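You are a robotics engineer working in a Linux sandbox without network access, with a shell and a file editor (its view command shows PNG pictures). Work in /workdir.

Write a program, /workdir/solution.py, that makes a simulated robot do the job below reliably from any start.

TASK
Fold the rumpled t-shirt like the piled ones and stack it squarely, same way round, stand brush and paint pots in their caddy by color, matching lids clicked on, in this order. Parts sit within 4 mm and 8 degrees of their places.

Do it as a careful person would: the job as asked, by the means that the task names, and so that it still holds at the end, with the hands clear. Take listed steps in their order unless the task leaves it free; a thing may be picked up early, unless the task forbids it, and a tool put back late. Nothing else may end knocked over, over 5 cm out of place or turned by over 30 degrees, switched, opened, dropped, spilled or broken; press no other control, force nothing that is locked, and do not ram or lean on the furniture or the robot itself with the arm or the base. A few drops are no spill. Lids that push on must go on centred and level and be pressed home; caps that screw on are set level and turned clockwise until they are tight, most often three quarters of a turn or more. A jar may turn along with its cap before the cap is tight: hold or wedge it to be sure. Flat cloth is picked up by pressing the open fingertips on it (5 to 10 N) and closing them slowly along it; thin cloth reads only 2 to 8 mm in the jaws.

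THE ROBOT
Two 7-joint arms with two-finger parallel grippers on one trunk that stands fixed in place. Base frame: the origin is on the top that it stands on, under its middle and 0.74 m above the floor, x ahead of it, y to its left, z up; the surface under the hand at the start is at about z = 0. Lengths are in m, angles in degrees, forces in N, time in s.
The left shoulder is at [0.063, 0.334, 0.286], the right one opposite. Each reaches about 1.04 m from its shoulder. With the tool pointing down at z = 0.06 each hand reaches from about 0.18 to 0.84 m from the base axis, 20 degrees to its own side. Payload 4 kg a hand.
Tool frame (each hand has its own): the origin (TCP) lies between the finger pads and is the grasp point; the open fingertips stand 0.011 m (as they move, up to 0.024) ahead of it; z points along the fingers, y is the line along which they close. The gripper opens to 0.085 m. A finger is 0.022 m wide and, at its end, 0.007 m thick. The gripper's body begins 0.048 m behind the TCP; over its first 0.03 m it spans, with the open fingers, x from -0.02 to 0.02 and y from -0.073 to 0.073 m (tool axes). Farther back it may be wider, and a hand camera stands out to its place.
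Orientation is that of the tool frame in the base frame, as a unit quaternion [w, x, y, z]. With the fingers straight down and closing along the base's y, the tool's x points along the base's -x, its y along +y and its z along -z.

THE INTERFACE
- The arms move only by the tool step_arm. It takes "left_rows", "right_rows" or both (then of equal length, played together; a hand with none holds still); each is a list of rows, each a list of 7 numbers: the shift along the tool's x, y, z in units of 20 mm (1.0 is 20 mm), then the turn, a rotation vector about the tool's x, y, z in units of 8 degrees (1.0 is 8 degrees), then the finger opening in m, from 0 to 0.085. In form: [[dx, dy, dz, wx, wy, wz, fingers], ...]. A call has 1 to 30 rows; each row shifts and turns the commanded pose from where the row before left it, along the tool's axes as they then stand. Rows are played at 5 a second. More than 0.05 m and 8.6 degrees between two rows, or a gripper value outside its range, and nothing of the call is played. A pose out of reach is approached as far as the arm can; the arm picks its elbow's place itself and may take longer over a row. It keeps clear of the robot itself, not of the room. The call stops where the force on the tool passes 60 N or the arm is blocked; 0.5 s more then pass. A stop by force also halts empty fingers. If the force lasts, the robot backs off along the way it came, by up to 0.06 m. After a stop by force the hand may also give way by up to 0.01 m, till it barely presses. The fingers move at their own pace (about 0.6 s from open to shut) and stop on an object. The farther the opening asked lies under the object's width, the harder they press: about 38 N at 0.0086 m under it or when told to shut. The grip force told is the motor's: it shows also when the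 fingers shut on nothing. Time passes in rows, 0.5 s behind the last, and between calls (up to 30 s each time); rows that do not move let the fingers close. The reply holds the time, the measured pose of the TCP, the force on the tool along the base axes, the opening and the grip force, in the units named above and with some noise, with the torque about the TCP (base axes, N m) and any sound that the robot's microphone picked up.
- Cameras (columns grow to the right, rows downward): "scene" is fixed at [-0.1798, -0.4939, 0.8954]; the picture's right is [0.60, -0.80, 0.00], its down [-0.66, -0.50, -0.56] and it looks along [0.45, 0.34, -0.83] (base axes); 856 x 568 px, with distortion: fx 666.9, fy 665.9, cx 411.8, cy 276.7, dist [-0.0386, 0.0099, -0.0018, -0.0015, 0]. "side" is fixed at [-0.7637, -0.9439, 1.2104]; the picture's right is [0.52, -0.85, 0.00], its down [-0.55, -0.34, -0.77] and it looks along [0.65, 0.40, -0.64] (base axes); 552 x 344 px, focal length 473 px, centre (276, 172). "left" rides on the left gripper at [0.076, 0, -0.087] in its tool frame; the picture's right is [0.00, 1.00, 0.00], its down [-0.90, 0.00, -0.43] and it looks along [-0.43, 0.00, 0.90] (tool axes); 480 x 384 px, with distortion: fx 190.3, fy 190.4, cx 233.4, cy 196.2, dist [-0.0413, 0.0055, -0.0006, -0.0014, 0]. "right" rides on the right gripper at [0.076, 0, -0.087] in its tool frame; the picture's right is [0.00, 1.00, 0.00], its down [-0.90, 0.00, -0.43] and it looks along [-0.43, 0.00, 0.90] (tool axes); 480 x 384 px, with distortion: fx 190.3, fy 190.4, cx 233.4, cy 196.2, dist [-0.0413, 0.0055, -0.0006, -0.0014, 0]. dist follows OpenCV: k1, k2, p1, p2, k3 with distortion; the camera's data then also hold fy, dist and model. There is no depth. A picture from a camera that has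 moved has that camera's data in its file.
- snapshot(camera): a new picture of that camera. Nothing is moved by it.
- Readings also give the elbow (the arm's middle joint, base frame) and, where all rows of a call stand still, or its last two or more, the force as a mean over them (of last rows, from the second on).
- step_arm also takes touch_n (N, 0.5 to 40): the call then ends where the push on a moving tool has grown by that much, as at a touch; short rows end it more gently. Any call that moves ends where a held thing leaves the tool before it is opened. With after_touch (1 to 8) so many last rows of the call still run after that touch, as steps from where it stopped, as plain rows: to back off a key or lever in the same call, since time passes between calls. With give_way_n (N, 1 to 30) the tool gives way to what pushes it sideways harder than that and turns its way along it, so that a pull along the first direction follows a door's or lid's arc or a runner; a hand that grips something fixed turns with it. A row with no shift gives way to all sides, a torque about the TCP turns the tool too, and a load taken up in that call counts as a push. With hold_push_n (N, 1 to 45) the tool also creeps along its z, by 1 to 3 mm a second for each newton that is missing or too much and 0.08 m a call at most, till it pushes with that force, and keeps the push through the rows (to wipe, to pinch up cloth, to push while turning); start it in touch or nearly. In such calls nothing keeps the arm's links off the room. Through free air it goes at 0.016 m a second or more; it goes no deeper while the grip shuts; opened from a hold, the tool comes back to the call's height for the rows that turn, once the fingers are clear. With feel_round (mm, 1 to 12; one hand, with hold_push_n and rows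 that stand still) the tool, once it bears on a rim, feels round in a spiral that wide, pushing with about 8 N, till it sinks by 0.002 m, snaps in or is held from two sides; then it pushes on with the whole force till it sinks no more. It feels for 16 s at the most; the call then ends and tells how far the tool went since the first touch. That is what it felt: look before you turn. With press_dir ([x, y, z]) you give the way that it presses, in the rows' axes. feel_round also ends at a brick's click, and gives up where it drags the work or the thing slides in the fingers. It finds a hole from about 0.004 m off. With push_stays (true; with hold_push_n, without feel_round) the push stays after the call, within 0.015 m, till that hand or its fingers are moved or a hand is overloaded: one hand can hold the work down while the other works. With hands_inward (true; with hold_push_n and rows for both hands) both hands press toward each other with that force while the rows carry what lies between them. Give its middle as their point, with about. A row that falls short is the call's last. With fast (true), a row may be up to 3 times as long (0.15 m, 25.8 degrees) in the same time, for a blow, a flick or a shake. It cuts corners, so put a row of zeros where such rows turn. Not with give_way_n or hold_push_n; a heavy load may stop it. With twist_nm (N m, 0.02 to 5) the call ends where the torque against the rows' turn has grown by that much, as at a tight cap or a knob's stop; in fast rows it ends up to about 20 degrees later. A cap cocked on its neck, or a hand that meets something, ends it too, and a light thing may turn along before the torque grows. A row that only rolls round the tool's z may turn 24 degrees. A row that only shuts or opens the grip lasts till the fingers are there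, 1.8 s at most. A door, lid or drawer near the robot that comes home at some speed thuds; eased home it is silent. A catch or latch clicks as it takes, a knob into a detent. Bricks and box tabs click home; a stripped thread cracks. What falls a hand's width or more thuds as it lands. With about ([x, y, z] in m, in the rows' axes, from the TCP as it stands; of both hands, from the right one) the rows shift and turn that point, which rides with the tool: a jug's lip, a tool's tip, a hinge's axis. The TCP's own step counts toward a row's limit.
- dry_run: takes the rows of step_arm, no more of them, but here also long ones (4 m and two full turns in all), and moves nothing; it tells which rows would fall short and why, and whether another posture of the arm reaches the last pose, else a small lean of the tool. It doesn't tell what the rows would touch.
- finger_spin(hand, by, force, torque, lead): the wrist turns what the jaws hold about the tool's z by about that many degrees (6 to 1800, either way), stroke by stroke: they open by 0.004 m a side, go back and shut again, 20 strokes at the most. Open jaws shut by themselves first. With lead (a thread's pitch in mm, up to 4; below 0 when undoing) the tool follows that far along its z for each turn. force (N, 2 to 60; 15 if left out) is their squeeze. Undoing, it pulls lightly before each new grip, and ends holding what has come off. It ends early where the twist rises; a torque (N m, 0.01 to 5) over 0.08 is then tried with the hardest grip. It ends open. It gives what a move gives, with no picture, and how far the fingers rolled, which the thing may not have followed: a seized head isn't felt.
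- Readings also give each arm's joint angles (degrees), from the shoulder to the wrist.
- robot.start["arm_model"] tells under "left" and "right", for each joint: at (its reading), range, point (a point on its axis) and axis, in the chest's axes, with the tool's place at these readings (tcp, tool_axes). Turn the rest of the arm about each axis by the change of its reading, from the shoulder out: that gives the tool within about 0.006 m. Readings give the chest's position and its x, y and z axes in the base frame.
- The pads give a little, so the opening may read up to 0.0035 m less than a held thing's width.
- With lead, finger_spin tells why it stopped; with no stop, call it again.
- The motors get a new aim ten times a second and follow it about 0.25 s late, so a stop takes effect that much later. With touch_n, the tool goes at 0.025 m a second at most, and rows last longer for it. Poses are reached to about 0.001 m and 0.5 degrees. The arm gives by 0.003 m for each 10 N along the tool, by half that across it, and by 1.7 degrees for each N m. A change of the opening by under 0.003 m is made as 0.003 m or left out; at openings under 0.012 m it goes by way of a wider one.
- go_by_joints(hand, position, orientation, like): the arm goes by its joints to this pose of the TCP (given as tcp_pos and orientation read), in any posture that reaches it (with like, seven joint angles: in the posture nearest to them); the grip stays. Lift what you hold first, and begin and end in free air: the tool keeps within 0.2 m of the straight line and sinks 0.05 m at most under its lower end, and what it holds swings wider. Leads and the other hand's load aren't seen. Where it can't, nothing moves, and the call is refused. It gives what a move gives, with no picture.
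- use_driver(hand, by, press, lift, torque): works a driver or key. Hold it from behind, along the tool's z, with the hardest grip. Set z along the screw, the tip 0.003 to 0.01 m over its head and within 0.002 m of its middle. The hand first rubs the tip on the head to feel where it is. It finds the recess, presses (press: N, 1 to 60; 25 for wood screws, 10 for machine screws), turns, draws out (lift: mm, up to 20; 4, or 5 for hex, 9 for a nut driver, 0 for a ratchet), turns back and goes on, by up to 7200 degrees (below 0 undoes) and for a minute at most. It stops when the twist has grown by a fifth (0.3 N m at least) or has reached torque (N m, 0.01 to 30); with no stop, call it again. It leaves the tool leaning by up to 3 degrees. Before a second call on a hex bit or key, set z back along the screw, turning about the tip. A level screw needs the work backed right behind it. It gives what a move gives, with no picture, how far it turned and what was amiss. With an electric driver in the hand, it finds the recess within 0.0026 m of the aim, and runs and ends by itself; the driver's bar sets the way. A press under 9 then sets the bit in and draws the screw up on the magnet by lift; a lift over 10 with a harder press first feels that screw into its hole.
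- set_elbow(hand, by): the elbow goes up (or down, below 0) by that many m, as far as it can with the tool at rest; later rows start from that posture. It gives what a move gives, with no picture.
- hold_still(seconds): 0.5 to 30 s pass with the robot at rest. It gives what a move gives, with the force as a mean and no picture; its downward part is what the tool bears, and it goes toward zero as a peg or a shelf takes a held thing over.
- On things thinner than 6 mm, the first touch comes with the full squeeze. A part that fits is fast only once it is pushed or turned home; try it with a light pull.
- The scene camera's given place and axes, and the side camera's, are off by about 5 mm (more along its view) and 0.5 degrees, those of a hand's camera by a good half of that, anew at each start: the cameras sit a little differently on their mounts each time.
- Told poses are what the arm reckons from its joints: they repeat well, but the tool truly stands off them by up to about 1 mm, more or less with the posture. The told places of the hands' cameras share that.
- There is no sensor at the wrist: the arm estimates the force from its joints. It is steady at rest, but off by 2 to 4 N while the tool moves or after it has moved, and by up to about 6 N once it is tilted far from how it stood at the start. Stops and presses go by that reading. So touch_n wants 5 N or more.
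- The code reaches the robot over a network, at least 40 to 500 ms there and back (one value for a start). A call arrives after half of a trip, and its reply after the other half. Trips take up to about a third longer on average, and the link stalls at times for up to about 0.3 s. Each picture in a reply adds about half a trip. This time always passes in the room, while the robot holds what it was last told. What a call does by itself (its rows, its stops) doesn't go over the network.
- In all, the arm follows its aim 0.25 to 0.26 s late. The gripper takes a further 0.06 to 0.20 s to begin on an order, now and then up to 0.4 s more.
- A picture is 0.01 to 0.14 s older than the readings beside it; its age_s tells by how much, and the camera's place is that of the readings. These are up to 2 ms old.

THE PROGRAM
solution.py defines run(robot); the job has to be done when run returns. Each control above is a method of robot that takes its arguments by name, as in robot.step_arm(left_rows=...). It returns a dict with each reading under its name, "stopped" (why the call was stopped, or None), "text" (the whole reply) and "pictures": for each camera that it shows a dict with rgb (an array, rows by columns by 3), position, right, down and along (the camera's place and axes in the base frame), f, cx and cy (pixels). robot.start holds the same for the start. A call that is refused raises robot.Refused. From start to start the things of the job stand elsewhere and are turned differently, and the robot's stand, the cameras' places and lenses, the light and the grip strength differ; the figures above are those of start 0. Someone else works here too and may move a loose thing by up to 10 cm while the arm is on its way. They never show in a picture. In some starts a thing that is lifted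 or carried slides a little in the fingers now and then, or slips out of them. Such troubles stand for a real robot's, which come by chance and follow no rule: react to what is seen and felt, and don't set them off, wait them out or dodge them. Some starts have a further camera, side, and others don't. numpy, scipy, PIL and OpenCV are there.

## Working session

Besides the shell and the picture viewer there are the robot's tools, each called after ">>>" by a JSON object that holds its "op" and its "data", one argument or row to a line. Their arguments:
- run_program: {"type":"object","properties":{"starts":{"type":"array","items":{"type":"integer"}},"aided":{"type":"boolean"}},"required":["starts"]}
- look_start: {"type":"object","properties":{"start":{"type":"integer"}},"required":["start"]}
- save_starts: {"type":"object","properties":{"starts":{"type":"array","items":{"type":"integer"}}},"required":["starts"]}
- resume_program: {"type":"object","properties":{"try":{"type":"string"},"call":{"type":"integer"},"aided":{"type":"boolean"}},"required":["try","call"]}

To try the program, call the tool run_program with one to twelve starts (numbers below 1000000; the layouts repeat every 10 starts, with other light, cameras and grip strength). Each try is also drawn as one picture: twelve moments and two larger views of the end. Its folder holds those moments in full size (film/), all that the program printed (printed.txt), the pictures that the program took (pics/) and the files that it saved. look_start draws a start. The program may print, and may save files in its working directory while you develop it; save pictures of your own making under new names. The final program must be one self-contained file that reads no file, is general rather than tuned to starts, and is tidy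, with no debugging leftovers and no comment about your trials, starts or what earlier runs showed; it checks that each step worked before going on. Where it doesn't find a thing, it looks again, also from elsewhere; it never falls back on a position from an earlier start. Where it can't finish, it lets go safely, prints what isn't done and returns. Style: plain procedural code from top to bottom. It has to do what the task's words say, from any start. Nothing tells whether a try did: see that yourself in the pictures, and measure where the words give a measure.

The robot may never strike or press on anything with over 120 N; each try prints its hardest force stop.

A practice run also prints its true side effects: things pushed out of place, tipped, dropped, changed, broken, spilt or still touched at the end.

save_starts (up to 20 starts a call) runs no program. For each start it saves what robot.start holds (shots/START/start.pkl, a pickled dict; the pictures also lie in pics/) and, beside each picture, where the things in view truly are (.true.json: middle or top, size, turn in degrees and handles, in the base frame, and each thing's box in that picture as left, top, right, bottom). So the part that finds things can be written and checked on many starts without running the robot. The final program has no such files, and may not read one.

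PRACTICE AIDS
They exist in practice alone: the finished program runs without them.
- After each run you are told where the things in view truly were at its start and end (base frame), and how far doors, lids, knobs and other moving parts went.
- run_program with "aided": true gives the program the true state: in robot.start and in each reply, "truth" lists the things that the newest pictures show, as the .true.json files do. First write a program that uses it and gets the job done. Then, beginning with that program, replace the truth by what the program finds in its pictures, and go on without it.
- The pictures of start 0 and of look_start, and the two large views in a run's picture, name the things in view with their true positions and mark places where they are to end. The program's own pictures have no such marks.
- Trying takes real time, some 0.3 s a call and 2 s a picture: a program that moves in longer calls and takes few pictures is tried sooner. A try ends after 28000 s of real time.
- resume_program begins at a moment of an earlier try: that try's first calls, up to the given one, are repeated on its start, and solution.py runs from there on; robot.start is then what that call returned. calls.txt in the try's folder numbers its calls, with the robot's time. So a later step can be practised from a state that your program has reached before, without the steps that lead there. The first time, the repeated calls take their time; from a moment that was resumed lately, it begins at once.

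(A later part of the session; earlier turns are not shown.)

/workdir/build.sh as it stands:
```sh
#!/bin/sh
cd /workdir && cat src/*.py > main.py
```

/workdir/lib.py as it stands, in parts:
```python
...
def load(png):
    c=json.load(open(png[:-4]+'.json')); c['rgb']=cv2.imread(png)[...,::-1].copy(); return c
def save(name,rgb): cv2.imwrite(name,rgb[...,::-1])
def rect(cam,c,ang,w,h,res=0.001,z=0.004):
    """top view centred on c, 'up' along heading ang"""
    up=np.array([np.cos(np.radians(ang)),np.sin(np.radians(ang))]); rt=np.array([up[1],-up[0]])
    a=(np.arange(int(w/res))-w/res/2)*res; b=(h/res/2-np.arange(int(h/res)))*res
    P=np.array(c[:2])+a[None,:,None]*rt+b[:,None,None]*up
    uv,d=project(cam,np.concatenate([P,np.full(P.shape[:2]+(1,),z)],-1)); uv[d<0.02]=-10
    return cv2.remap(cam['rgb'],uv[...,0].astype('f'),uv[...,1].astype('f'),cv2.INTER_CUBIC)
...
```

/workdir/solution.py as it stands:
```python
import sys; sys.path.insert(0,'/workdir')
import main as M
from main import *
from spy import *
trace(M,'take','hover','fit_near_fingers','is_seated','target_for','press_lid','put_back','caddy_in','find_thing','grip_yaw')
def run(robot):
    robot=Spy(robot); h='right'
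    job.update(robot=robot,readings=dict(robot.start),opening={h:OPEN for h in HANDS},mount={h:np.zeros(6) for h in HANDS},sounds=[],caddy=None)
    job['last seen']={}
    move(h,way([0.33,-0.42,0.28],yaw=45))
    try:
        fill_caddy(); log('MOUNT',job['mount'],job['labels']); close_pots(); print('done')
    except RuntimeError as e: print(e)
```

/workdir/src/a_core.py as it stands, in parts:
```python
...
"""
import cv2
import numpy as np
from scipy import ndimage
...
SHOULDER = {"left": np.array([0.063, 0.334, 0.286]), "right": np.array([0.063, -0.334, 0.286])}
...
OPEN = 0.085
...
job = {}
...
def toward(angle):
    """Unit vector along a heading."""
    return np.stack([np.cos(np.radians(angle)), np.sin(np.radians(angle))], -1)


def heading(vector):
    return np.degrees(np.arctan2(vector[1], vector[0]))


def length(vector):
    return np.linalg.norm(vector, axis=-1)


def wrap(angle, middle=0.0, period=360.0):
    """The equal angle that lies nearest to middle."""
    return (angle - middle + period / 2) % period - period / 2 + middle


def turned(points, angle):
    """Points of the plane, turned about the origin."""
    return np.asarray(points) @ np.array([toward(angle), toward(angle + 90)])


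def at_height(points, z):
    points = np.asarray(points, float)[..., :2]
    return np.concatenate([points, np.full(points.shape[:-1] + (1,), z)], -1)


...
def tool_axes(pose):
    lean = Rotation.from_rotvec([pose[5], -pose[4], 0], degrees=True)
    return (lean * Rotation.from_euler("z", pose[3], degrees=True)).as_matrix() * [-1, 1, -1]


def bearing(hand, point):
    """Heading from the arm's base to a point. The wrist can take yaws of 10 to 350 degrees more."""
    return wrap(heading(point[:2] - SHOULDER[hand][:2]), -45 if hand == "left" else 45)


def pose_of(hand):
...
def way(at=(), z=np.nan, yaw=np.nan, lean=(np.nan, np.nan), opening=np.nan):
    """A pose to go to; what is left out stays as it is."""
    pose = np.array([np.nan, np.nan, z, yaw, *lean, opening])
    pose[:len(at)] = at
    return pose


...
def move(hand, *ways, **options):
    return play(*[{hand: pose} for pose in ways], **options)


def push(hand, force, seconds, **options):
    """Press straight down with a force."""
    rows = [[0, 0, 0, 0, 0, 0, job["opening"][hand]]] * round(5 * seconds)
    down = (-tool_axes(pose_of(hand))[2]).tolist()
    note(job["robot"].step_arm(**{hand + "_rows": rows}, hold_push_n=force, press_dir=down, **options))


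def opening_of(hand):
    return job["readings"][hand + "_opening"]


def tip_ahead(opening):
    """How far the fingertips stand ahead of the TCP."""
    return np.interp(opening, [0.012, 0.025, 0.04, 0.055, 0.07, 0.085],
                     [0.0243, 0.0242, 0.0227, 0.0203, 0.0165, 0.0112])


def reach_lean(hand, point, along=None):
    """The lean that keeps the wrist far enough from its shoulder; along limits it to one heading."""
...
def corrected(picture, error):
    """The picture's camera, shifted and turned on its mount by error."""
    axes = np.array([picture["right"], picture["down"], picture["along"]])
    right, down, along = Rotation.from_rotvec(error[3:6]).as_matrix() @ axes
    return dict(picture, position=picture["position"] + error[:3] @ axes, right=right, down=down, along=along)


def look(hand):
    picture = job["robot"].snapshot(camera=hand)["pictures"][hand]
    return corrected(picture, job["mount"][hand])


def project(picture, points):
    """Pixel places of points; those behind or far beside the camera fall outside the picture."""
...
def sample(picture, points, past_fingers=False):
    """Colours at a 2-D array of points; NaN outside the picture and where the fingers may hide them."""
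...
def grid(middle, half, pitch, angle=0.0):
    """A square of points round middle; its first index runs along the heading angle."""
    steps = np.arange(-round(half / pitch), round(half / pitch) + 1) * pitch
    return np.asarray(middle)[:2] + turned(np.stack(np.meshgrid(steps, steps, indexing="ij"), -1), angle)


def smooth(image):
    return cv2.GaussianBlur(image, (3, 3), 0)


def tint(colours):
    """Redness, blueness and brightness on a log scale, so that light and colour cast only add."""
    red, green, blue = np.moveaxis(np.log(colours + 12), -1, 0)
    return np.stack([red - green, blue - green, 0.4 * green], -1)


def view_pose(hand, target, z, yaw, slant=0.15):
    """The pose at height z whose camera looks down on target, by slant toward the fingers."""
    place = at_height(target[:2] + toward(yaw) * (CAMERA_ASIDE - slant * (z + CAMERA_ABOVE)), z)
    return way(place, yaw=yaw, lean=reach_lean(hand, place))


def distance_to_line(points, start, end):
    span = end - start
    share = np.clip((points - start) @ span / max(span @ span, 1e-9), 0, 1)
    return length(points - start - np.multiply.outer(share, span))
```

```bash
cd /workdir && cat > src/c_paint_see.py <<'EOF'


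# ---------------------------------------------------------------- seeing the paint things

BOARD_TOP, CADDY_TOP = 0.006, 0.03
HEIGHT = {"brush": 0.072, "pot": 0.044, "lid": 0.012, "hole": 0.0}
RADIUS = {"brush": 0.009, "pot": 0.02, "lid": 0.0235}
SEEN_RADIUS = {"pot": 0.0192, "lid": 0.0235, "hole": 0.021}
SEAT = {"brush": 0.01, "pot": 0.012, "lid": 0.049, "hole": CADDY_TOP}
# In the caddy's own axes: three holes for pots, each with a colour label beside it, then the brush's.
CADDY_HALF = np.array([0.106, 0.032])
HOLES = np.array([[-0.0757, 0.006], [-0.0199, 0.006], [0.0359, 0.006], [0.0859, 0.006]])
HOLE_RADII = (0.021, 0.021, 0.021, 0.01)
BRUSH_HOLE = 3
LABEL_ASIDE = np.array([0, -0.0295])


def fit_circle(picture, middle, radius, kind, reach=0.004):
    """Fit a level circle to a "pot"'s rim, a "hole" or a "lid"'s outline: middle, radius, share that fits."""
    middle = np.array(middle, float)
    spokes = at_height(toward(np.arange(0, 360, 6)), 0)
    design = spokes + [0, 0, 1]
    # Where a lid's side faces the camera, its outline is its lower edge.
    lower = np.outer(spokes @ (picture["position"] - middle) > radius, [0, 0, HEIGHT["lid"] * (kind == "lid")])
    for span in (reach, 0.002, 0.0015):
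        offsets = np.arange(-span - 0.003, span + 0.003, 0.0001)
        colours = sample(picture, (middle - lower)[:, None] + spokes[:, None] * (radius + offsets)[:, None])
        seen = np.isfinite(colours).all((1, 2))
        colours = np.nan_to_num(colours)
        if kind == "pot":
            response = -ndimage.gaussian_filter1d(colours[..., 2], 7, order=2) * 50
        elif kind == "hole":
            response = ndimage.gaussian_filter1d(colours[..., 0], 5, order=1) * 10
        else:
            response = length(ndimage.gaussian_filter1d(colours, 5, axis=1, order=1)) * 10
        found = offsets[30:-30][response[:, 30:-30].argmax(1)]
        strength = np.maximum(response[:, 30:-30].max(1), 0) * seen
        trust = np.minimum(strength / max(np.median(strength), 3), 1)
        weight = trust
        for scale in (0.002, 0.001, 0.0005, 0.0004, 0.0004):
            change = np.linalg.lstsq(design * weight[:, None], found * weight, rcond=None)[0]
            miss = found - design @ change
            weight = trust / (1 + (miss / scale) ** 2)
        middle[:2] += change[:2]
        radius += change[2]
    return middle, radius, np.mean((abs(miss) < 0.0005) & (trust > 0.3))


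def ring(image, radius):
    """For each pixel, the values at 24 places round it."""
    shifts = np.round(toward(np.arange(0, 360, 15)) * radius).astype(int)
    return np.stack([np.roll(image, tuple(shift), (0, 1)) for shift in shifts])


def peaks(score, least, apart):
    """Indices of the local maxima over least, best first."""
    score = np.nan_to_num(score, nan=-np.inf)
    places = np.argwhere((score == ndimage.maximum_filter(score, apart)) & (score > least))
    return sorted(map(tuple, places), key=lambda place: -score[place])


def patch_tint(picture, points):
    """The tint of a patch, from the part with the least glare."""
    colours = sample(picture, points).reshape(-1, 3)
    return tint(np.median(colours[np.argsort(colours.min(1))[:len(colours) // 3]], 0))


def discs_in(picture, around, kind, foot):
    """Open pots, lids or holes near a place, best first: (middle of the top, tint)."""
    pitch, wanted, top = 0.00125, SEEN_RADIUS[kind], foot + HEIGHT[kind]
    points = at_height(grid(around, 0.18, pitch), top)
    colours = sample(picture, points)
    if kind == "pot":
        blue = np.log(colours[..., 2] + 12)
        inner, rim, outer = (ring(blue, (wanted + step) / pitch) for step in (-0.004, 0, 0.004))
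        score = np.sort(np.minimum(rim - inner, 0.15 + rim - outer), 0)[7] - 0.1
    elif kind == "hole":
        red = np.log(colours[..., 0] + 12)
        inner, outer = (ring(red, (wanted + step) / pitch) for step in (-0.002, 0.002))
        score = np.sort(outer - inner, 0)[6]
    else:
        tints = tint(smooth(colours))
        inner, outer = (ring(tints, (wanted + step) / pitch) for step in (-0.004, 0.004))
        score = np.sort(length(outer - inner), 0)[5] - np.sort(length(inner - tints), 0)[12]
    found = []
    for place in peaks(score, 0.08, 25)[:10]:
        middle, radius, share = fit_circle(picture, points[place], wanted, kind)
        colour = patch_tint(picture, at_height(grid(middle, 0.011, 0.002), top))
        if share > 0.45 and abs(radius / wanted - 1) < 0.07 and np.isfinite(colour).all():
            found.append((middle, colour))
    return found


def brush_in(picture, around, foot):
    """The middle of the top of the standing brush's red handle, or None."""
    points = at_height(grid(around, 0.18, 0.001), foot + HEIGHT["brush"] - 0.016)
    tints = tint(smooth(sample(picture, points)))
    red = (tints[..., 0] > 0.6) & (tints[..., 0] + tints[..., 1] > 0.35)
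    labels, count = ndimage.label(ndimage.binary_opening(red, iterations=4))
    unseen = ndimage.binary_dilation(np.isnan(tints[..., 0]), iterations=3)
    blobs = [blob for blob in (labels == k + 1 for k in range(count))
             if 150 < blob.sum() < 1000 and not unseen[blob].any()]
    if not blobs:
        return None
    return points[max(blobs, key=lambda blob: tints[blob, 0].mean())].mean(0) + [0, 0, 0.016]


def holes_of(caddy):
    return at_height(caddy[0] + turned(HOLES, caddy[1]), CADDY_TOP)


def holes_in(picture, caddy):
    """The caddy's empty holes that show clearly, by their number."""
    fits = [fit_circle(picture, hole, radius, "hole", 0.006) for hole, radius in zip(holes_of(caddy), HOLE_RADII)]
    return {number: middle for number, (middle, radius, share) in enumerate(fits)
            if share > 0.65 and abs(radius - HOLE_RADII[number]) < 0.0012}


def caddy_in(picture, around, last):
    """Find the caddy by its row of three: ((middle, heading), what shows in each place), or None.

    Its brush hole tells which way round it stands; once that is filled, its last heading does.
    """
    discs = []
    for kind in ("pot", "lid", "hole"):
        for top, colour in discs_in(picture, around, kind, SEAT[kind]):
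            if all(length(project(picture, top) - project(picture, other[1])) > 12 for other in discs):
                discs.append((kind, top, colour))
    rows = []
    for row in itertools.permutations(discs, 3):
        places = np.array([top[:2] for _, top, _ in row])
        angle = heading(places[2] - places[0])
        caddy = (places - turned(HOLES[:3], angle)).mean(0), angle
        miss = length(holes_of(caddy)[:3, :2] - places).max()
        if miss < 0.0035 and (BRUSH_HOLE in holes_in(picture, caddy) if last is None
                              else abs(wrap(angle - last[1])) < 90):
            rows.append((miss, caddy, row))
    return min(rows, key=lambda each: each[0])[1:] if rows else None


def label_tints(picture, caddy):
    patch = grid((0, 0), 0.012, 0.002) * [1, 0.15] + LABEL_ASIDE
    return np.array([patch_tint(picture, at_height(caddy[0] + turned(hole + patch, caddy[1]), CADDY_TOP))
                     for hole in HOLES[:3]])
EOF
python3 - <<'EOF'
s=open('src/a_core.py').read()
s=s.replace('"""\nimport cv2','"""\nimport itertools\n\nimport cv2')
open('src/a_core.py','w').write(s)
EOF
cat > src/d_paint_do.py <<'EOF'


# ---------------------------------------------------------------- brush, pots and lids

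PAINT_HAND = "right"
CLOSE_VIEW, CADDY_VIEW, WIDE_VIEW = 0.135, 0.17, 0.25
GRIP_DEPTH = {"brush": 0.022, "pot": 0.017, "lid": 0.0105}
CARRY_FOOT = 0.069


def paint_yaw(point):
    """A yaw that keeps the camera on the arm's side and the fingers beside the caddy's row."""
    if job["caddy"] is None:
        return bearing(PAINT_HAND, point) + 240
    out = bearing(PAINT_HAND, job["caddy"][0])
    along = wrap(job["caddy"][1], out + 275, 180)
    return min(np.clip(out + 310, along - 20, along + 20), bearing(PAINT_HAND, point) + 338)


def paint_view(target, z, yaw=None, slant=0.15):
    yaw = paint_yaw(target) if yaw is None else yaw
    rise = [way(z=CLOSE_VIEW)] if pose_of(PAINT_HAND)[2] < CLOSE_VIEW - 0.01 else []
    move(PAINT_HAND, *rise, view_pose(PAINT_HAND, target, z, yaw, slant))
    return look(PAINT_HAND)


def search_places(first):
    """Where to look: at first, then round it on the sides that face the robot."""
    steps = ((0, 0), (-0.02, 0.12), (-0.04, -0.12), (-0.12, 0.0), (-0.05, 0.24), (-0.12, -0.2))
    return [first[:2] + turned(step, bearing(PAINT_HAND, first)) for step in steps]


def find_caddy():
    """Look for the caddy till it shows from close above. Returns what is in its three pot holes."""
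    last = job["caddy"]
    first = SHOULDER[PAINT_HAND][:2] + 0.33 * toward(-15) if last is None else last[0]
    tries = [] if last is None else [(holes_of(last)[1], CADDY_VIEW)]
    for around, z in tries + [(place, WIDE_VIEW) for place in search_places(first)]:
        for _ in range(3):
            found = caddy_in(paint_view(around, z), around, job["caddy"])
            if found is None:
                break
            job["caddy"], contents = found
            if z < WIDE_VIEW and length(holes_of(job["caddy"])[1, :2] - around[:2]) < 0.025:
                return contents
            around, z = holes_of(job["caddy"])[1], CADDY_VIEW
    raise RuntimeError("the caddy is not to be seen")


def calibrate_camera():
    """Find how the hand's camera sits on its mount, from views of the caddy's holes at three yaws."""
    for _ in range(3):
        find_caddy()
        middle, angle = job["caddy"]
        pictures = [paint_view(middle, 0.16, paint_yaw(middle) - turn) for turn in (200, 100, 0)]
        marks = [(view, number, project(picture, hole)) for view, picture in enumerate(pictures)
                 for number, hole in holes_in(picture, job["caddy"]).items()]

        def misses(guess):
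            holes = holes_of((guess[6:8], np.degrees(guess[8])))
            cameras = [corrected(picture, guess) for picture in pictures]
            pixels = [project(cameras[view], holes[number]) - pixel for view, number, pixel in marks]
            return np.r_[np.ravel(pixels) / 0.3, guess[:3] / 0.003, guess[3:6] / 0.005]

        fit = least_squares(misses, np.r_[np.zeros(6), middle, np.radians(angle)], x_scale=0.001, loss="soft_l1")
        if len({view for view, _, _ in marks}) > 1 and np.sqrt(np.mean(fit.fun ** 2)) < 2:
            job["mount"][PAINT_HAND] = job["mount"][PAINT_HAND] + fit.x[:6]
            job["caddy"] = fit.x[6:8], np.degrees(fit.x[8])
            job["labels"] = label_tints(corrected(pictures[1], fit.x), job["caddy"])
            if len(marks) >= 8 and np.isfinite(job["labels"]).all():
                return
    raise RuntimeError("the caddy's holes and labels cannot be made out")


def hole_for(colour):
    """The number of the hole whose label has the nearest hue."""
    return int(length((job["labels"] - colour) * [1, 1, 0.5]).argmin())


def loose_things(picture, around, kind):
    """Things of a kind that show outside the caddy: (middle of the top, number of their hole)."""
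    if kind == "brush":
        found = [(top, BRUSH_HOLE) for top in [brush_in(picture, around, BOARD_TOP)] if top is not None]
    else:
        found = [(top, hole_for(colour)) for top, colour in discs_in(picture, around, kind, BOARD_TOP)]
    seated = project(picture, at_height(holes_of(job["caddy"]), SEAT["pot"] + HEIGHT["pot"]))
    return [(top, number) for top, number in found
            if (abs(turned(top[:2] - job["caddy"][0], -job["caddy"][1])) > CADDY_HALF).any()
            and (kind != "lid" or length(seated - project(picture, top)).min() > 12)]


def find_thing(kind, number):
    """Look for a loose thing till it shows from close above: its top's middle, and the picture."""
    tries = [(job["last seen"][kind, number], CLOSE_VIEW)] if (kind, number) in job["last seen"] else []
    beside_caddy = job["caddy"][0] + turned((0, -0.11), job["caddy"][1])
    for around, z in tries + [(place, WIDE_VIEW) for place in search_places(beside_caddy)]:
        for _ in range(4):
            picture = paint_view(around, z)
            found = loose_things(picture, around, kind)
            job["last seen"].update({(kind, each): top for top, each in reversed(found)})
            if all(each != number for _, each in found):
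                break
            top = job["last seen"][kind, number]
            if z < WIDE_VIEW and length(top[:2] - around[:2]) < (0.004 if kind == "brush" else 0.015):
                return top, picture
            around, z = top, CLOSE_VIEW
    raise RuntimeError(f"a {kind} is not to be seen")


def grip_yaw(picture, top, kind):
    """The yaw that leaves the fingers most room among the neighbours."""
    neighbours = [(other[:2], RADIUS[each]) for each in RADIUS if each != "lid" or kind == "lid"
                  for other, _ in loose_things(picture, top, each) if length(other[:2] - top[:2]) > 0.025]
    neighbours += [(hole[:2], 0.034) for hole in holes_of(job["caddy"])]
    usual = paint_yaw(top)

    def merit(yaw):
        side = toward(yaw + 90) * (RADIUS[kind] + 0.02)
        room = min(distance_to_line(other, top[:2] - side, top[:2] + side) - radius for other, radius in neighbours)
        return min(room, 0.012) - 1e-5 * abs(yaw - usual)

    return max([usual, *(bearing(PAINT_HAND, top) + np.arange(170, 341, 5))], key=merit)


def holding(kind):
    return abs(opening_of(PAINT_HAND) + 0.001 - 2 * RADIUS[kind]) < 0.004


def let_go(kind):
    move(PAINT_HAND, way(opening=2 * RADIUS[kind] + 0.011))
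    move(PAINT_HAND, way(z=max(pose_of(PAINT_HAND)[2] + 0.02, CLOSE_VIEW)))


def take(kind, number):
    """Grip a loose thing by its top. Returns where its top is in the tool's axes, or None."""
    top, picture = find_thing(kind, number)
    yaw = grip_yaw(picture, top, kind)
    lean = reach_lean(PAINT_HAND, top, yaw)
    axes = tool_axes(way(yaw=yaw, lean=lean))
    place = top - axes[:, 2] * tip_ahead(2 * RADIUS[kind]) + [0, 0, 0.011 * abs(axes[2, 0]) - GRIP_DEPTH[kind]]
    move(PAINT_HAND, way(place[:2], yaw=yaw, lean=lean, opening=2 * RADIUS[kind] + 0.016),
         way(z=place[2] + GRIP_DEPTH[kind] + 0.008))
    if not move(PAINT_HAND, way(place), stride=0.005, touch_n=9):
        move(PAINT_HAND, way(z=CLOSE_VIEW))
        return None
    move(PAINT_HAND, way(place, opening=0))
    if not holding(kind):
        let_go(kind)
        return None
    now = pose_of(PAINT_HAND)
    return (top - now[:3]) @ tool_axes(now) * [1, 0, 1]


def carry(kind, held, target):
    """Bring the held thing, level and just over what stands about, to a little above target."""
    now = pose_of(PAINT_HAND)
    yaw = paint_yaw(target)
    lean = turned(now[4:6], yaw - now[3])
    to_foot = tool_axes(way(yaw=yaw, lean=lean)) @ held - [0, 0, HEIGHT[kind]]
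    place = target - to_foot
    brush = holes_of(job["caddy"])[BRUSH_HOLE, :2]
    passes_brush = kind != "brush" and distance_to_line(brush, now[:2], place[:2]) < 0.042
    over = (SEAT["brush"] + HEIGHT["brush"] + 0.01 if passes_brush else CARRY_FOOT) - to_foot[2]
    return (move(PAINT_HAND, way(z=max(over, now[2])), way(place[:2], yaw=yaw, lean=lean),
                 way(place + [0, 0, 0.015]), stride=0.02)
            and move(PAINT_HAND, way(place + [0, 0, 0.011])) and holding(kind))


def foot_height(kind, held):
    now = pose_of(PAINT_HAND)
    return now[2] + (tool_axes(now) @ held)[2] - HEIGHT[kind]


def lower(by):
    move(PAINT_HAND, way(z=pose_of(PAINT_HAND)[2] - by), stride=0.003, touch_n=7)


def put_back(kind, number, held):
    """Stand the held thing where it was taken from, to take it anew."""
    if holding(kind) and carry(kind, held, at_height(job["last seen"][kind, number], BOARD_TOP + 0.005)):
        lower(0.026)
    let_go(kind)


def target_for(kind, number):
    """The middle of the hole that a thing goes in, or of the rim that a lid goes on; None if it is covered."""
    hole = holes_of(job["caddy"])[number]
    picture = paint_view(hole, CLOSE_VIEW, slant=0.25 if number == BRUSH_HOLE else 0.15)
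    if kind != "lid":
        return holes_in(picture, job["caddy"]).get(number)
    rims = [top for top, _ in discs_in(picture, hole, "pot", SEAT["pot"]) if length(top[:2] - hole[:2]) < 0.008]
    return rims[0] if rims else None


def is_seated(kind, number):
    """Whether the thing is seen at its place in the caddy."""
    contents = find_caddy()
    if kind != "brush":
        return contents[number][0] == kind and hole_for(contents[number][2]) == number
    hole = holes_of(job["caddy"])[number]
    top = brush_in(paint_view(hole, CLOSE_VIEW + 0.02, slant=0.25), hole, SEAT[kind])
    return top is not None and length(top[:2] - hole[:2]) < 0.008


def stand_in_caddy(kind, number):
    for _ in range(6):
        target = target_for(kind, number)
        held = None if target is None else take(kind, number)
        if held is not None:
            if carry(kind, held, target):
                lower(0.036)
                if holding(kind) and foot_height(kind, held) > CADDY_TOP - 0.012:
                    push(PAINT_HAND, 10, 1, feel_round=5)
            if foot_height(kind, held) > CADDY_TOP - 0.008:
                put_back(kind, number, held)
            else:
                let_go(kind)
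        if is_seated(kind, number):
            return
    raise RuntimeError(f"a {kind} does not go into its hole")


def snapped():
    return any("snap" in sound or "click" in sound for sound in job["sounds"])


def press_lid(number):
    """Press a lid that lies on its pot home with the shut fingertips. Tells whether it is down."""
    hole = holes_of(job["caddy"])[number]
    home = SEAT["lid"] + HEIGHT["lid"] + tip_ahead(0)
    move(PAINT_HAND, way(hole[:2], yaw=paint_yaw(hole), lean=(0, 0), opening=0), way(z=home + 0.018))
    lower(0.022)
    push(PAINT_HAND, 36, 2.5)
    down = snapped() or abs(pose_of(PAINT_HAND)[2] - home) < 0.002
    move(PAINT_HAND, way(z=CLOSE_VIEW), way(opening=OPEN))
    return down


def click_lid_on(number):
    for _ in range(6):
        target = target_for("lid", number)
        held = None if target is None else take("lid", number)
        job["sounds"].clear()
        if held is not None:
            if carry("lid", held, target):
                lower(0.02)
                if holding("lid") and foot_height("lid", held) > SEAT["lid"] - 0.001:
                    push(PAINT_HAND, 28, 2)
                if holding("lid") and not snapped() and foot_height("lid", held) > SEAT["lid"] + 0.002:
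                    push(PAINT_HAND, 30, 1, feel_round=3)
            if not snapped() and abs(foot_height("lid", held) - SEAT["lid"]) > 0.004:
                put_back("lid", number, held)
            else:
                let_go("lid")
        if is_seated("lid", number) and (snapped() or press_lid(number)):
            return
    raise RuntimeError("a lid does not click on")


def fill_caddy():
    calibrate_camera()
    stand_in_caddy("brush", BRUSH_HOLE)
    for number in range(3):
        stand_in_caddy("pot", number)


def close_pots():
    for number in range(3):
        click_lid_on(number)
EOF
./build.sh
cat > t3.py <<'EOF'
import glob,json,time,numpy as np
from lib import load
from main import *
np.set_printoptions(precision=2, suppress=True, linewidth=200)
for s in (0,1,2,3,4,5,6,8,9,17):
    T={t['name']:np.array(t['centre']) for t in json.load(open(f'runs/014_start{s}/truth.json'))}
    b=T['paint board']; line=[]
    for f in sorted(glob.glob(f'runs/014_start{s}/pics/*right.png'))[1:6]:
        p=corrected(load(f),np.zeros(6)); t=time.time()
        o=''
        for kind,nm in (('pot',' paint pot'),('lid',' pot lid')):
            for m,c in discs_in(p,b,kind,0.006):
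                d={k:length(T[k][:2]-m[:2]) for k in T if nm in k}; k=min(d,key=d.get)
                o+=k[0] if d[k]<0.009 else 'X' if kind=='pot' else 'x'
            o+='|'
        m=brush_in(p,b,0.006); o+='-' if m is None else '%.0f'%(length(m[:2]-T['stencil brush'][:2])*1e3)
        c=caddy_in(p,b,None); o+='|-' if c is None else '|%.0f/%d'%(length(c[0][0]-b[:2]-0.0707)*1e3,c[0][1])+''.join(x[0][0] for x in c[1])
        line.append(o.ljust(24))
    print(s,*line,'%.1f'%(time.time()-t))
for s in (0,3):
    b=np.array([0.428,-0.371 if s==0 else -0.442]); line=[]
    for f in sorted(glob.glob(f'runs/015_start{s}/pics/*right.png'))[6:]:
        c=caddy_in(corrected(load(f),np.zeros(6)),b,(b,-45))
        if c: line.append(f[-13:-10]+':%.0f'%(length(c[0][0]-b)*1e3)+''.join(x[0][0] for x in c[1]))
    print(line)
EOF
python3 t3.py
```

```text
0 obg|ogb|1|2/-45hhh       bog|gxbx|-|3/-44hhh      bgo|ogbx|3|1/-45hhh      obg|ogbx|-|3/-44hhh      obg|ogbx|3|3/-44hhh      0.4
1 bo|ogbx|3|2/-45hhh       bog|ogbxx|-|3/-45hhh     bgo|ogb|5|3/-45hhh       obg|ogbxx|-|4/-45hhh     obg|ogbxxx|3|4/-45hhh    0.4
2 bog|ogb|-|2/-45hhh       bo|ogbx|-|1/-45hhh       bo|ogb|2|3/-45hhh        obg|ogbxx|-|3/-45hhh     ogb|ogbxx|4|3/-45hhh     0.4
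3 obg|ogb|-|4/-44hhh       bo|ogb|-|3/-45hhh        bgo|ogb|3|4/-45hhh       obg|ogb|-|4/-45hhh       ogb|ogb|4|3/-45hhh       0.4
4 bo|ogb|5|2/-44hhh        bog|ogbx|-|2/-44hhh      gbo|ogb|4|1/-45hhh       bgo|ogb|-|2/-44hhh       bog|ogbx|3|2/-44hhh      0.4
5 ob|gb|5|-                ob|ogbx|-|4/-45hhh       bog|b|4|3/-44hhh         obg|ob|-|-               obg|ogb|5|6/-44hhh       0.4
6 obg|ogb|2|-              bo|gb|-|3/-45hhh         bgo|gb|4|2/-45hhh        bog|ogb|-|-              obg|ogb|4|3/-45hhh       0.5
8 bo|ogb|5|-               bog|gb|-|8/-44hhh        bgo|gb|8|5/-44hhh        obg|ogb|-|5/-44hhh       ogb|ogb|6|7/-44hhh       0.4
9 bog|ogb|-|4/-44hhh       bo|ogb|-|3/-45hhh        bgo|ogb|5|4/-45hhh       bog|ogb|-|3/-45hhh       obg|ogb|1|3/-44hhh       0.4
17 bog|ogb|-|5/-44hhh       bo|ogbx|-|4/-44hhh       bgo|ogb|5|3/-45hhh       bog|ogb|-|4/-44hhh       ogb|ogbx|2|4/-44hhh      0.4
['016:4hhh', '033:84hlp', '053:4hhh', '126:5lpp', '153:4llp']
['016:4hhh', '050:3hhh', '081:1pph', '120:2lpp', '147:3llp']
```

```bash
cd /workdir && cat > t6.py <<'EOF'
import glob,json,time,numpy as np
from lib import load,rect,save
from main import *
np.set_printoptions(precision=2, suppress=True, linewidth=200)
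o=[]
for s,k in ((5,1),(5,3),(5,4),(6,2),(6,4),(8,1),(1,1),(2,2)):
    T={t['name']:np.array(t['centre']) for t in json.load(open(f'runs/014_start{s}/truth.json'))}
    b=T['paint board'][:2]
    p=corrected(load(sorted(glob.glob(f'runs/014_start{s}/pics/*right.png'))[k]),np.zeros(6))
    L=[]
    for c in ('orange','green','black'):
        for kind,nm,z in (('pot',' paint pot',0.05),('lid',' pot lid',0.018)):
            m,r,q=fit_circle(p,at_height(T[c+nm],z),SEEN_RADIUS[kind],kind,0.007); L.append(f'{c[0]}{kind[0]} {r/SEEN_RADIUS[kind]:.2f}/{q:.2f}')
    for h,R in zip(holes_of((b+0.0707,-45)),HOLE_RADII):
        m,r,q=fit_circle(p,h,R,'hole',0.007); L.append(f'h {r/R:.2f}/{q:.2f}')
    print(s,k,*L)
    o.append(rect(p,b,45,0.25,0.3,0.001,0.018))
save('v/m.png',np.vstack([np.hstack(o[:4]),np.hstack(o[4:])]))
EOF
python3 t6.py
```

```text
5 1 op 1.01/0.75 ol 0.95/0.43 gp 1.02/0.82 gl 1.05/0.53 bp 1.00/0.73 bl 1.02/0.75 h 1.05/0.38 h 0.99/0.47 h 0.99/0.47 h 0.93/0.52
5 3 op 1.01/1.00 ol 0.96/0.42 gp 1.02/0.73 gl 0.95/0.52 bp 1.01/1.00 bl 0.98/0.82 h 1.08/0.28 h 0.99/0.78 h 1.00/0.87 h 0.99/0.93
5 4 op 1.01/1.00 ol 0.91/0.45 gp 1.01/1.00 gl 0.99/0.48 bp 1.01/0.93 bl 0.97/0.90 h 1.00/0.92 h 1.01/0.97 h 1.01/0.98 h 0.99/1.00
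6 2 op 0.98/1.00 ol 0.93/0.72 gp 0.98/1.00 gl 0.98/0.77 bp 0.98/1.00 bl 0.97/0.95 h 0.96/0.85 h 0.96/0.95 h 0.96/0.98 h 0.93/0.97
6 4 op 0.98/1.00 ol 0.95/0.62 gp 0.98/1.00 gl 0.97/0.80 bp 0.97/1.00 bl 0.95/0.85 h 1.08/0.32 h 0.98/1.00 h 0.98/1.00 h 0.96/1.00
8 1 op 0.99/0.93 ol 0.93/0.68 gp 1.00/0.95 gl 0.98/0.62 bp 1.00/0.92 bl 1.00/0.92 h 0.99/0.63 h 0.99/0.73 h 0.98/0.75 h 0.96/0.87
1 1 op 1.01/1.00 ol 0.96/0.60 gp 1.02/0.93 gl 1.02/0.77 bp 1.01/0.92 bl 1.01/0.95 h 1.01/0.93 h 1.00/1.00 h 1.00/0.97 h 0.99/0.98
2 2 op 1.02/1.00 ol 0.96/0.58 gp 1.03/1.00 gl 0.99/0.72 bp 1.02/1.00 bl 1.01/0.93 h 1.10/0.30 h 1.01/0.97 h 1.01/0.95 h 0.99/0.98
```

View /workdir/v/m.png

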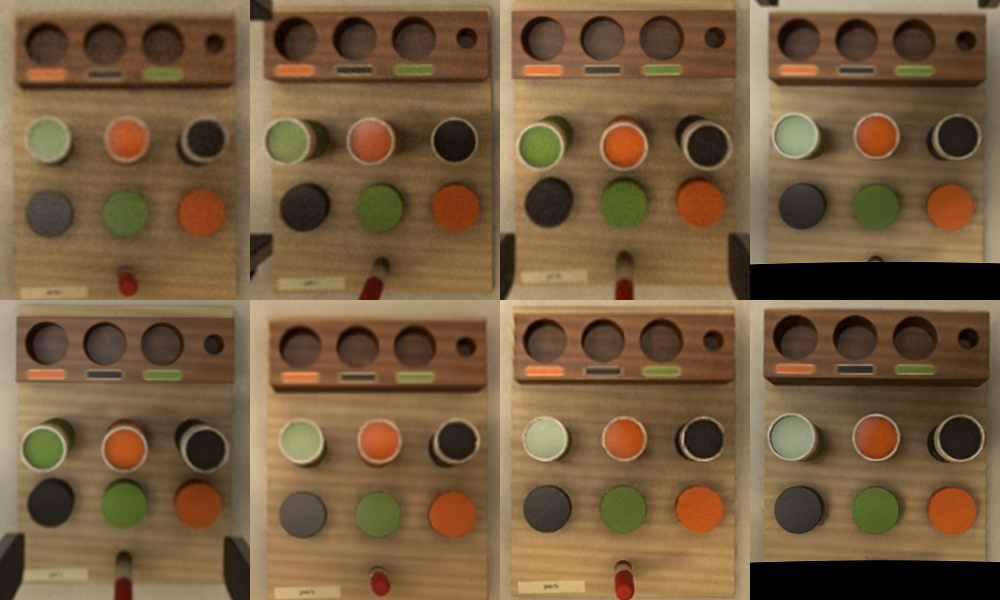

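```bash
cd /workdir && python3 - <<'EOF'
s=open('src/c_paint_see.py').read()
s=s.replace('''    for span in (reach, 0.002, 0.0015):
        offsets = np.arange(-span - 0.003, span + 0.003, 0.0001)
''','''    pixel = length(picture["position"] - middle) / picture["f"]
    for span in (reach, 2.5 * pixel, 2 * pixel):
        offsets = np.arange(-span - 3 * pixel, span + 3 * pixel, 0.1 * pixel)
''')
s=s.replace('''        colours = np.nan_to_num(colours)
''','''        colours = ndimage.convolve1d(np.nan_to_num(colours), [0.25, 0.5, 0.25], axis=0, mode="wrap")
''')
s=s.replace("seen = np.isfinite(colours).all((1, 2))","seen = ndimage.minimum_filter1d(np.isfinite(colours).all((1, 2)), 3, mode=\"wrap\")")
s=s.replace("response = length(ndimage.gaussian_filter1d(colours, 5, axis=1, order=1)) * 10","response = length(ndimage.gaussian_filter1d(tint(colours), 8, axis=1, order=1)) * 1000")
s=s.replace("for scale in (0.002, 0.001, 0.0005, 0.0004, 0.0004):","for scale in (2, 1, 0.5, 0.4, 0.4):").replace("(miss / scale) ** 2","(miss / pixel / scale) ** 2").replace("abs(miss) < 0.0005","abs(miss) < 0.6 * pixel")
s=s.replace('''        if miss < 0.0035 and (BRUSH_HOLE in holes_in(picture, caddy) if last is None
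                              else abs(wrap(angle - last[1])) < 90):
            rows.append((miss, caddy, row))''','''        if miss < 0.0035 and (BRUSH_HOLE in holes_in(picture, caddy) if last is None
                              else abs(wrap(angle - last[1])) < 90 and labels_show(picture, caddy)):
            rows.append((miss, caddy, row))''')
i=s.index("def label_tints"); lab=s[i:]; s=s[:i].rstrip()+"\n"
lab+='''

def labels_show(picture, caddy):
    """Whether a label shows where the caddy would have it, once the labels are known."""
    if job["labels"] is None:
        return True
    return (length((label_tints(picture, caddy) - job["labels"])[:, :2]) < 0.2).sum() >= 2


'''
s=s.replace("def caddy_in(",lab+"def caddy_in(")
open('src/c_paint_see.py','w').write(s)
s=open('t3.py').read()
s=s.replace("for s in (0,3):\n","for s in (0,3):\n    job['labels']=label_tints(corrected(load(sorted(glob.glob(f'runs/015_start{s}/pics/*right.png'))[3]),np.zeros(6)),(np.array([0.428,-0.371 if s==0 else -0.442]),-45)); print(job['labels'])\n")
open('t3.py','w').write(s)
EOF
./build.sh; python3 t6.py; python3 t3.py
```

```text
5 1 op 1.00/1.00 ol 0.99/0.92 gp 1.02/1.00 gl 1.01/1.00 bp 1.01/1.00 bl 0.96/0.92 h 1.05/0.70 h 0.99/1.00 h 0.99/0.98 h 0.93/1.00
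5 3 op 1.01/1.00 ol 0.98/1.00 gp 1.02/0.67 gl 0.99/0.97 bp 1.01/1.00 bl 0.96/1.00 h 1.07/0.45 h 0.99/0.97 h 1.00/0.98 h 0.99/1.00
5 4 op 1.01/1.00 ol 0.95/0.80 gp 1.01/1.00 gl 0.96/0.93 bp 1.01/0.95 bl 0.95/1.00 h 1.01/0.97 h 1.01/1.00 h 1.01/1.00 h 1.00/1.00
6 2 op 0.98/1.00 ol 0.96/0.98 gp 0.98/1.00 gl 0.97/1.00 bp 0.98/1.00 bl 0.91/0.77 h 0.96/0.88 h 0.96/1.00 h 0.96/0.95 h 0.94/1.00
6 4 op 0.98/1.00 ol 0.93/0.82 gp 0.98/1.00 gl 0.94/0.98 bp 0.97/1.00 bl 0.93/1.00 h 0.98/0.97 h 0.98/1.00 h 0.98/1.00 h 0.96/1.00
8 1 op 0.99/1.00 ol 1.00/1.00 gp 1.00/1.00 gl 1.00/1.00 bp 1.00/1.00 bl 0.93/0.92 h 1.05/0.67 h 0.98/0.90 h 0.98/0.87 h 0.95/1.00
1 1 op 1.01/1.00 ol 1.00/1.00 gp 1.01/0.97 gl 1.01/1.00 bp 1.01/0.98 bl 0.94/0.68 h 1.01/0.85 h 1.01/1.00 h 1.00/1.00 h 0.99/1.00
2 2 op 1.02/1.00 ol 1.00/0.95 gp 1.03/1.00 gl 1.02/1.00 bp 1.02/1.00 bl 0.94/0.75 h 1.01/0.92 h 1.01/1.00 h 1.01/0.98 h 0.99/1.00
0 obg|ogb|1|2/-44hhh       bog|ogxbxx|-|3/-44hhh    bgo|ogbx|3|1/-45hhh      obg|ogbxx|-|3/-44hhh     obg|ogbxx|3|3/-44hhh     0.4
1 bo|ogbxx|3|2/-44hhh      bog|ogbxxx|-|3/-45hhh    bgo|ogb|5|3/-45hhh       obg|ogbxx|-|4/-45hhh     obg|ogbxxx|3|4/-45hhh    0.4
2 bog|ogb|-|-              bo|ogbxx|-|1/-45hhh      bo|ogb|2|3/-45hhh        obg|ogbxx|-|3/-45hhh     ogb|ogbxx|4|3/-45hhh     0.4
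3 obg|ogb|-|4/-44hhh       bo|ogx|-|3/-45hhh        bgo|ogb|3|4/-45hhh       obg|ogb|-|4/-45hhh       ogb|ogb|4|3/-45hhh       0.4
4 bo|ogb|5|2/-44hhh        bog|ogxx|-|2/-44hhh      gbo|ogb|4|1/-45hhh       bgo|ogb|-|2/-44hhh       bog|ogbx|3|2/-44hhh      0.4
5 ob|ogb|5|5/-44hhh        ob|ogbxx|-|4/-45hhh      bog|ogb|4|3/-44hhh       obg|gob|-|-              obg|ogb|5|6/-44hhh       0.4
6 obg|ogb|2|4/-44hhh       bo|og|-|3/-45hhh         bgo|ogb|4|-              bog|g|-|-                obg|ogbx|4|3/-45hhh      0.4
8 bo|ogb|5|9/-43hhh        bog|ogx|-|8/-44hhh       bgo|ogb|8|5/-44hhh       obg|ogb|-|5/-44hhh       ogb|ogb|6|7/-44hhh       0.4
9 bog|ogb|-|-              bo|ogxx|-|3/-45hhh       bgo|ogb|5|4/-45hhh       bog|ogb|-|3/-45hhh       obg|ogb|1|3/-44hhh       0.4
17 bog|ogb|-|5/-44hhh       bo|ogxx|-|4/-44hhh       bgo|ogb|5|3/-45hhh       bog|ogb|-|4/-44hhh       ogb|ogb|2|4/-44hhh       0.4
[[ 0.59 -0.62  1.92]
 [ 0.09 -0.17  1.69]
 [-0.16 -0.69  1.98]]
['016:4hhh', '053:4hhh', '165:3lll']
[[ 0.49 -0.5   1.95]
 [ 0.1  -0.19  1.74]
 [-0.13 -0.64  1.95]]
['016:4hhh', '050:3hhh', '081:1pph', '160:1lll']
```

```bash
cd /workdir && python3 - <<'EOF'
s=open('src/c_paint_see.py').read()
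s=s.replace('"lid": 0.0235, "hole": 0.021}','"lid": 0.0228, "hole": 0.021}').replace("abs(radius / wanted - 1) < 0.07","abs(radius / wanted - 1) < 0.09").replace("miss < 0.0035","miss < 0.0045")
s=s.replace('''    if job["labels"] is None:
        return True
    return (length((label_tints(picture, caddy) - job["labels"])[:, :2]) < 0.2).sum() >= 2
''','''    return job["labels"] is None or (length(label_tints(picture, caddy) - job["labels"]) < 0.25).any()
''')
s=s.replace("abs(radius - HOLE_RADII[number]) < 0.0012","abs(radius - HOLE_RADII[number]) < 0.0014")
open('src/c_paint_see.py','w').write(s)
s=open('src/d_paint_do.py').read()
s=s.replace('''    tries = [] if last is None else [(holes_of(last)[1], CADDY_VIEW)]
''','''    tries = [] if last is None else [(middle_label(last), CADDY_VIEW)]
''')
s=s.replace('''            found = caddy_in(paint_view(around, z), around, job["caddy"])
            if found is None:
                break
            job["caddy"], contents = found
            if z < WIDE_VIEW and length(holes_of(job["caddy"])[1, :2] - around[:2]) < 0.025:
                return contents
            around, z = holes_of(job["caddy"])[1], CADDY_VIEW
''','''            caddy, contents = caddy_in(paint_view(around, z), around, last)
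            if caddy is None:
                break
            if z < WIDE_VIEW and length(middle_label(caddy) - around) < 0.025:
                job["caddy"] = caddy
                return contents
            around, z = middle_label(caddy), CADDY_VIEW
''')
s=s.replace('''def find_caddy():''','''def middle_label(caddy):
    return caddy[0] + turned(HOLES[1] + LABEL_ASIDE, caddy[1])


def find_caddy():''')
s=s.replace("return bearing(PAINT_HAND, point) + 240","return bearing(PAINT_HAND, point) + 250")
open('src/d_paint_do.py','w').write(s)
s=open('src/c_paint_see.py').read()
s=s.replace("if rows else None","if rows else (None, None)").replace("((middle, heading), what shows in each place), or None.","its (middle, heading) and what shows in each place.")
open('src/c_paint_see.py','w').write(s)
s=open('solution.py').read()
s=s.replace("'hover','fit_near_fingers',","").replace("caddy=None)","caddy=None,labels=None)")
open('solution.py','w').write(s)
EOF
./build.sh
```

```text
(no output)
```

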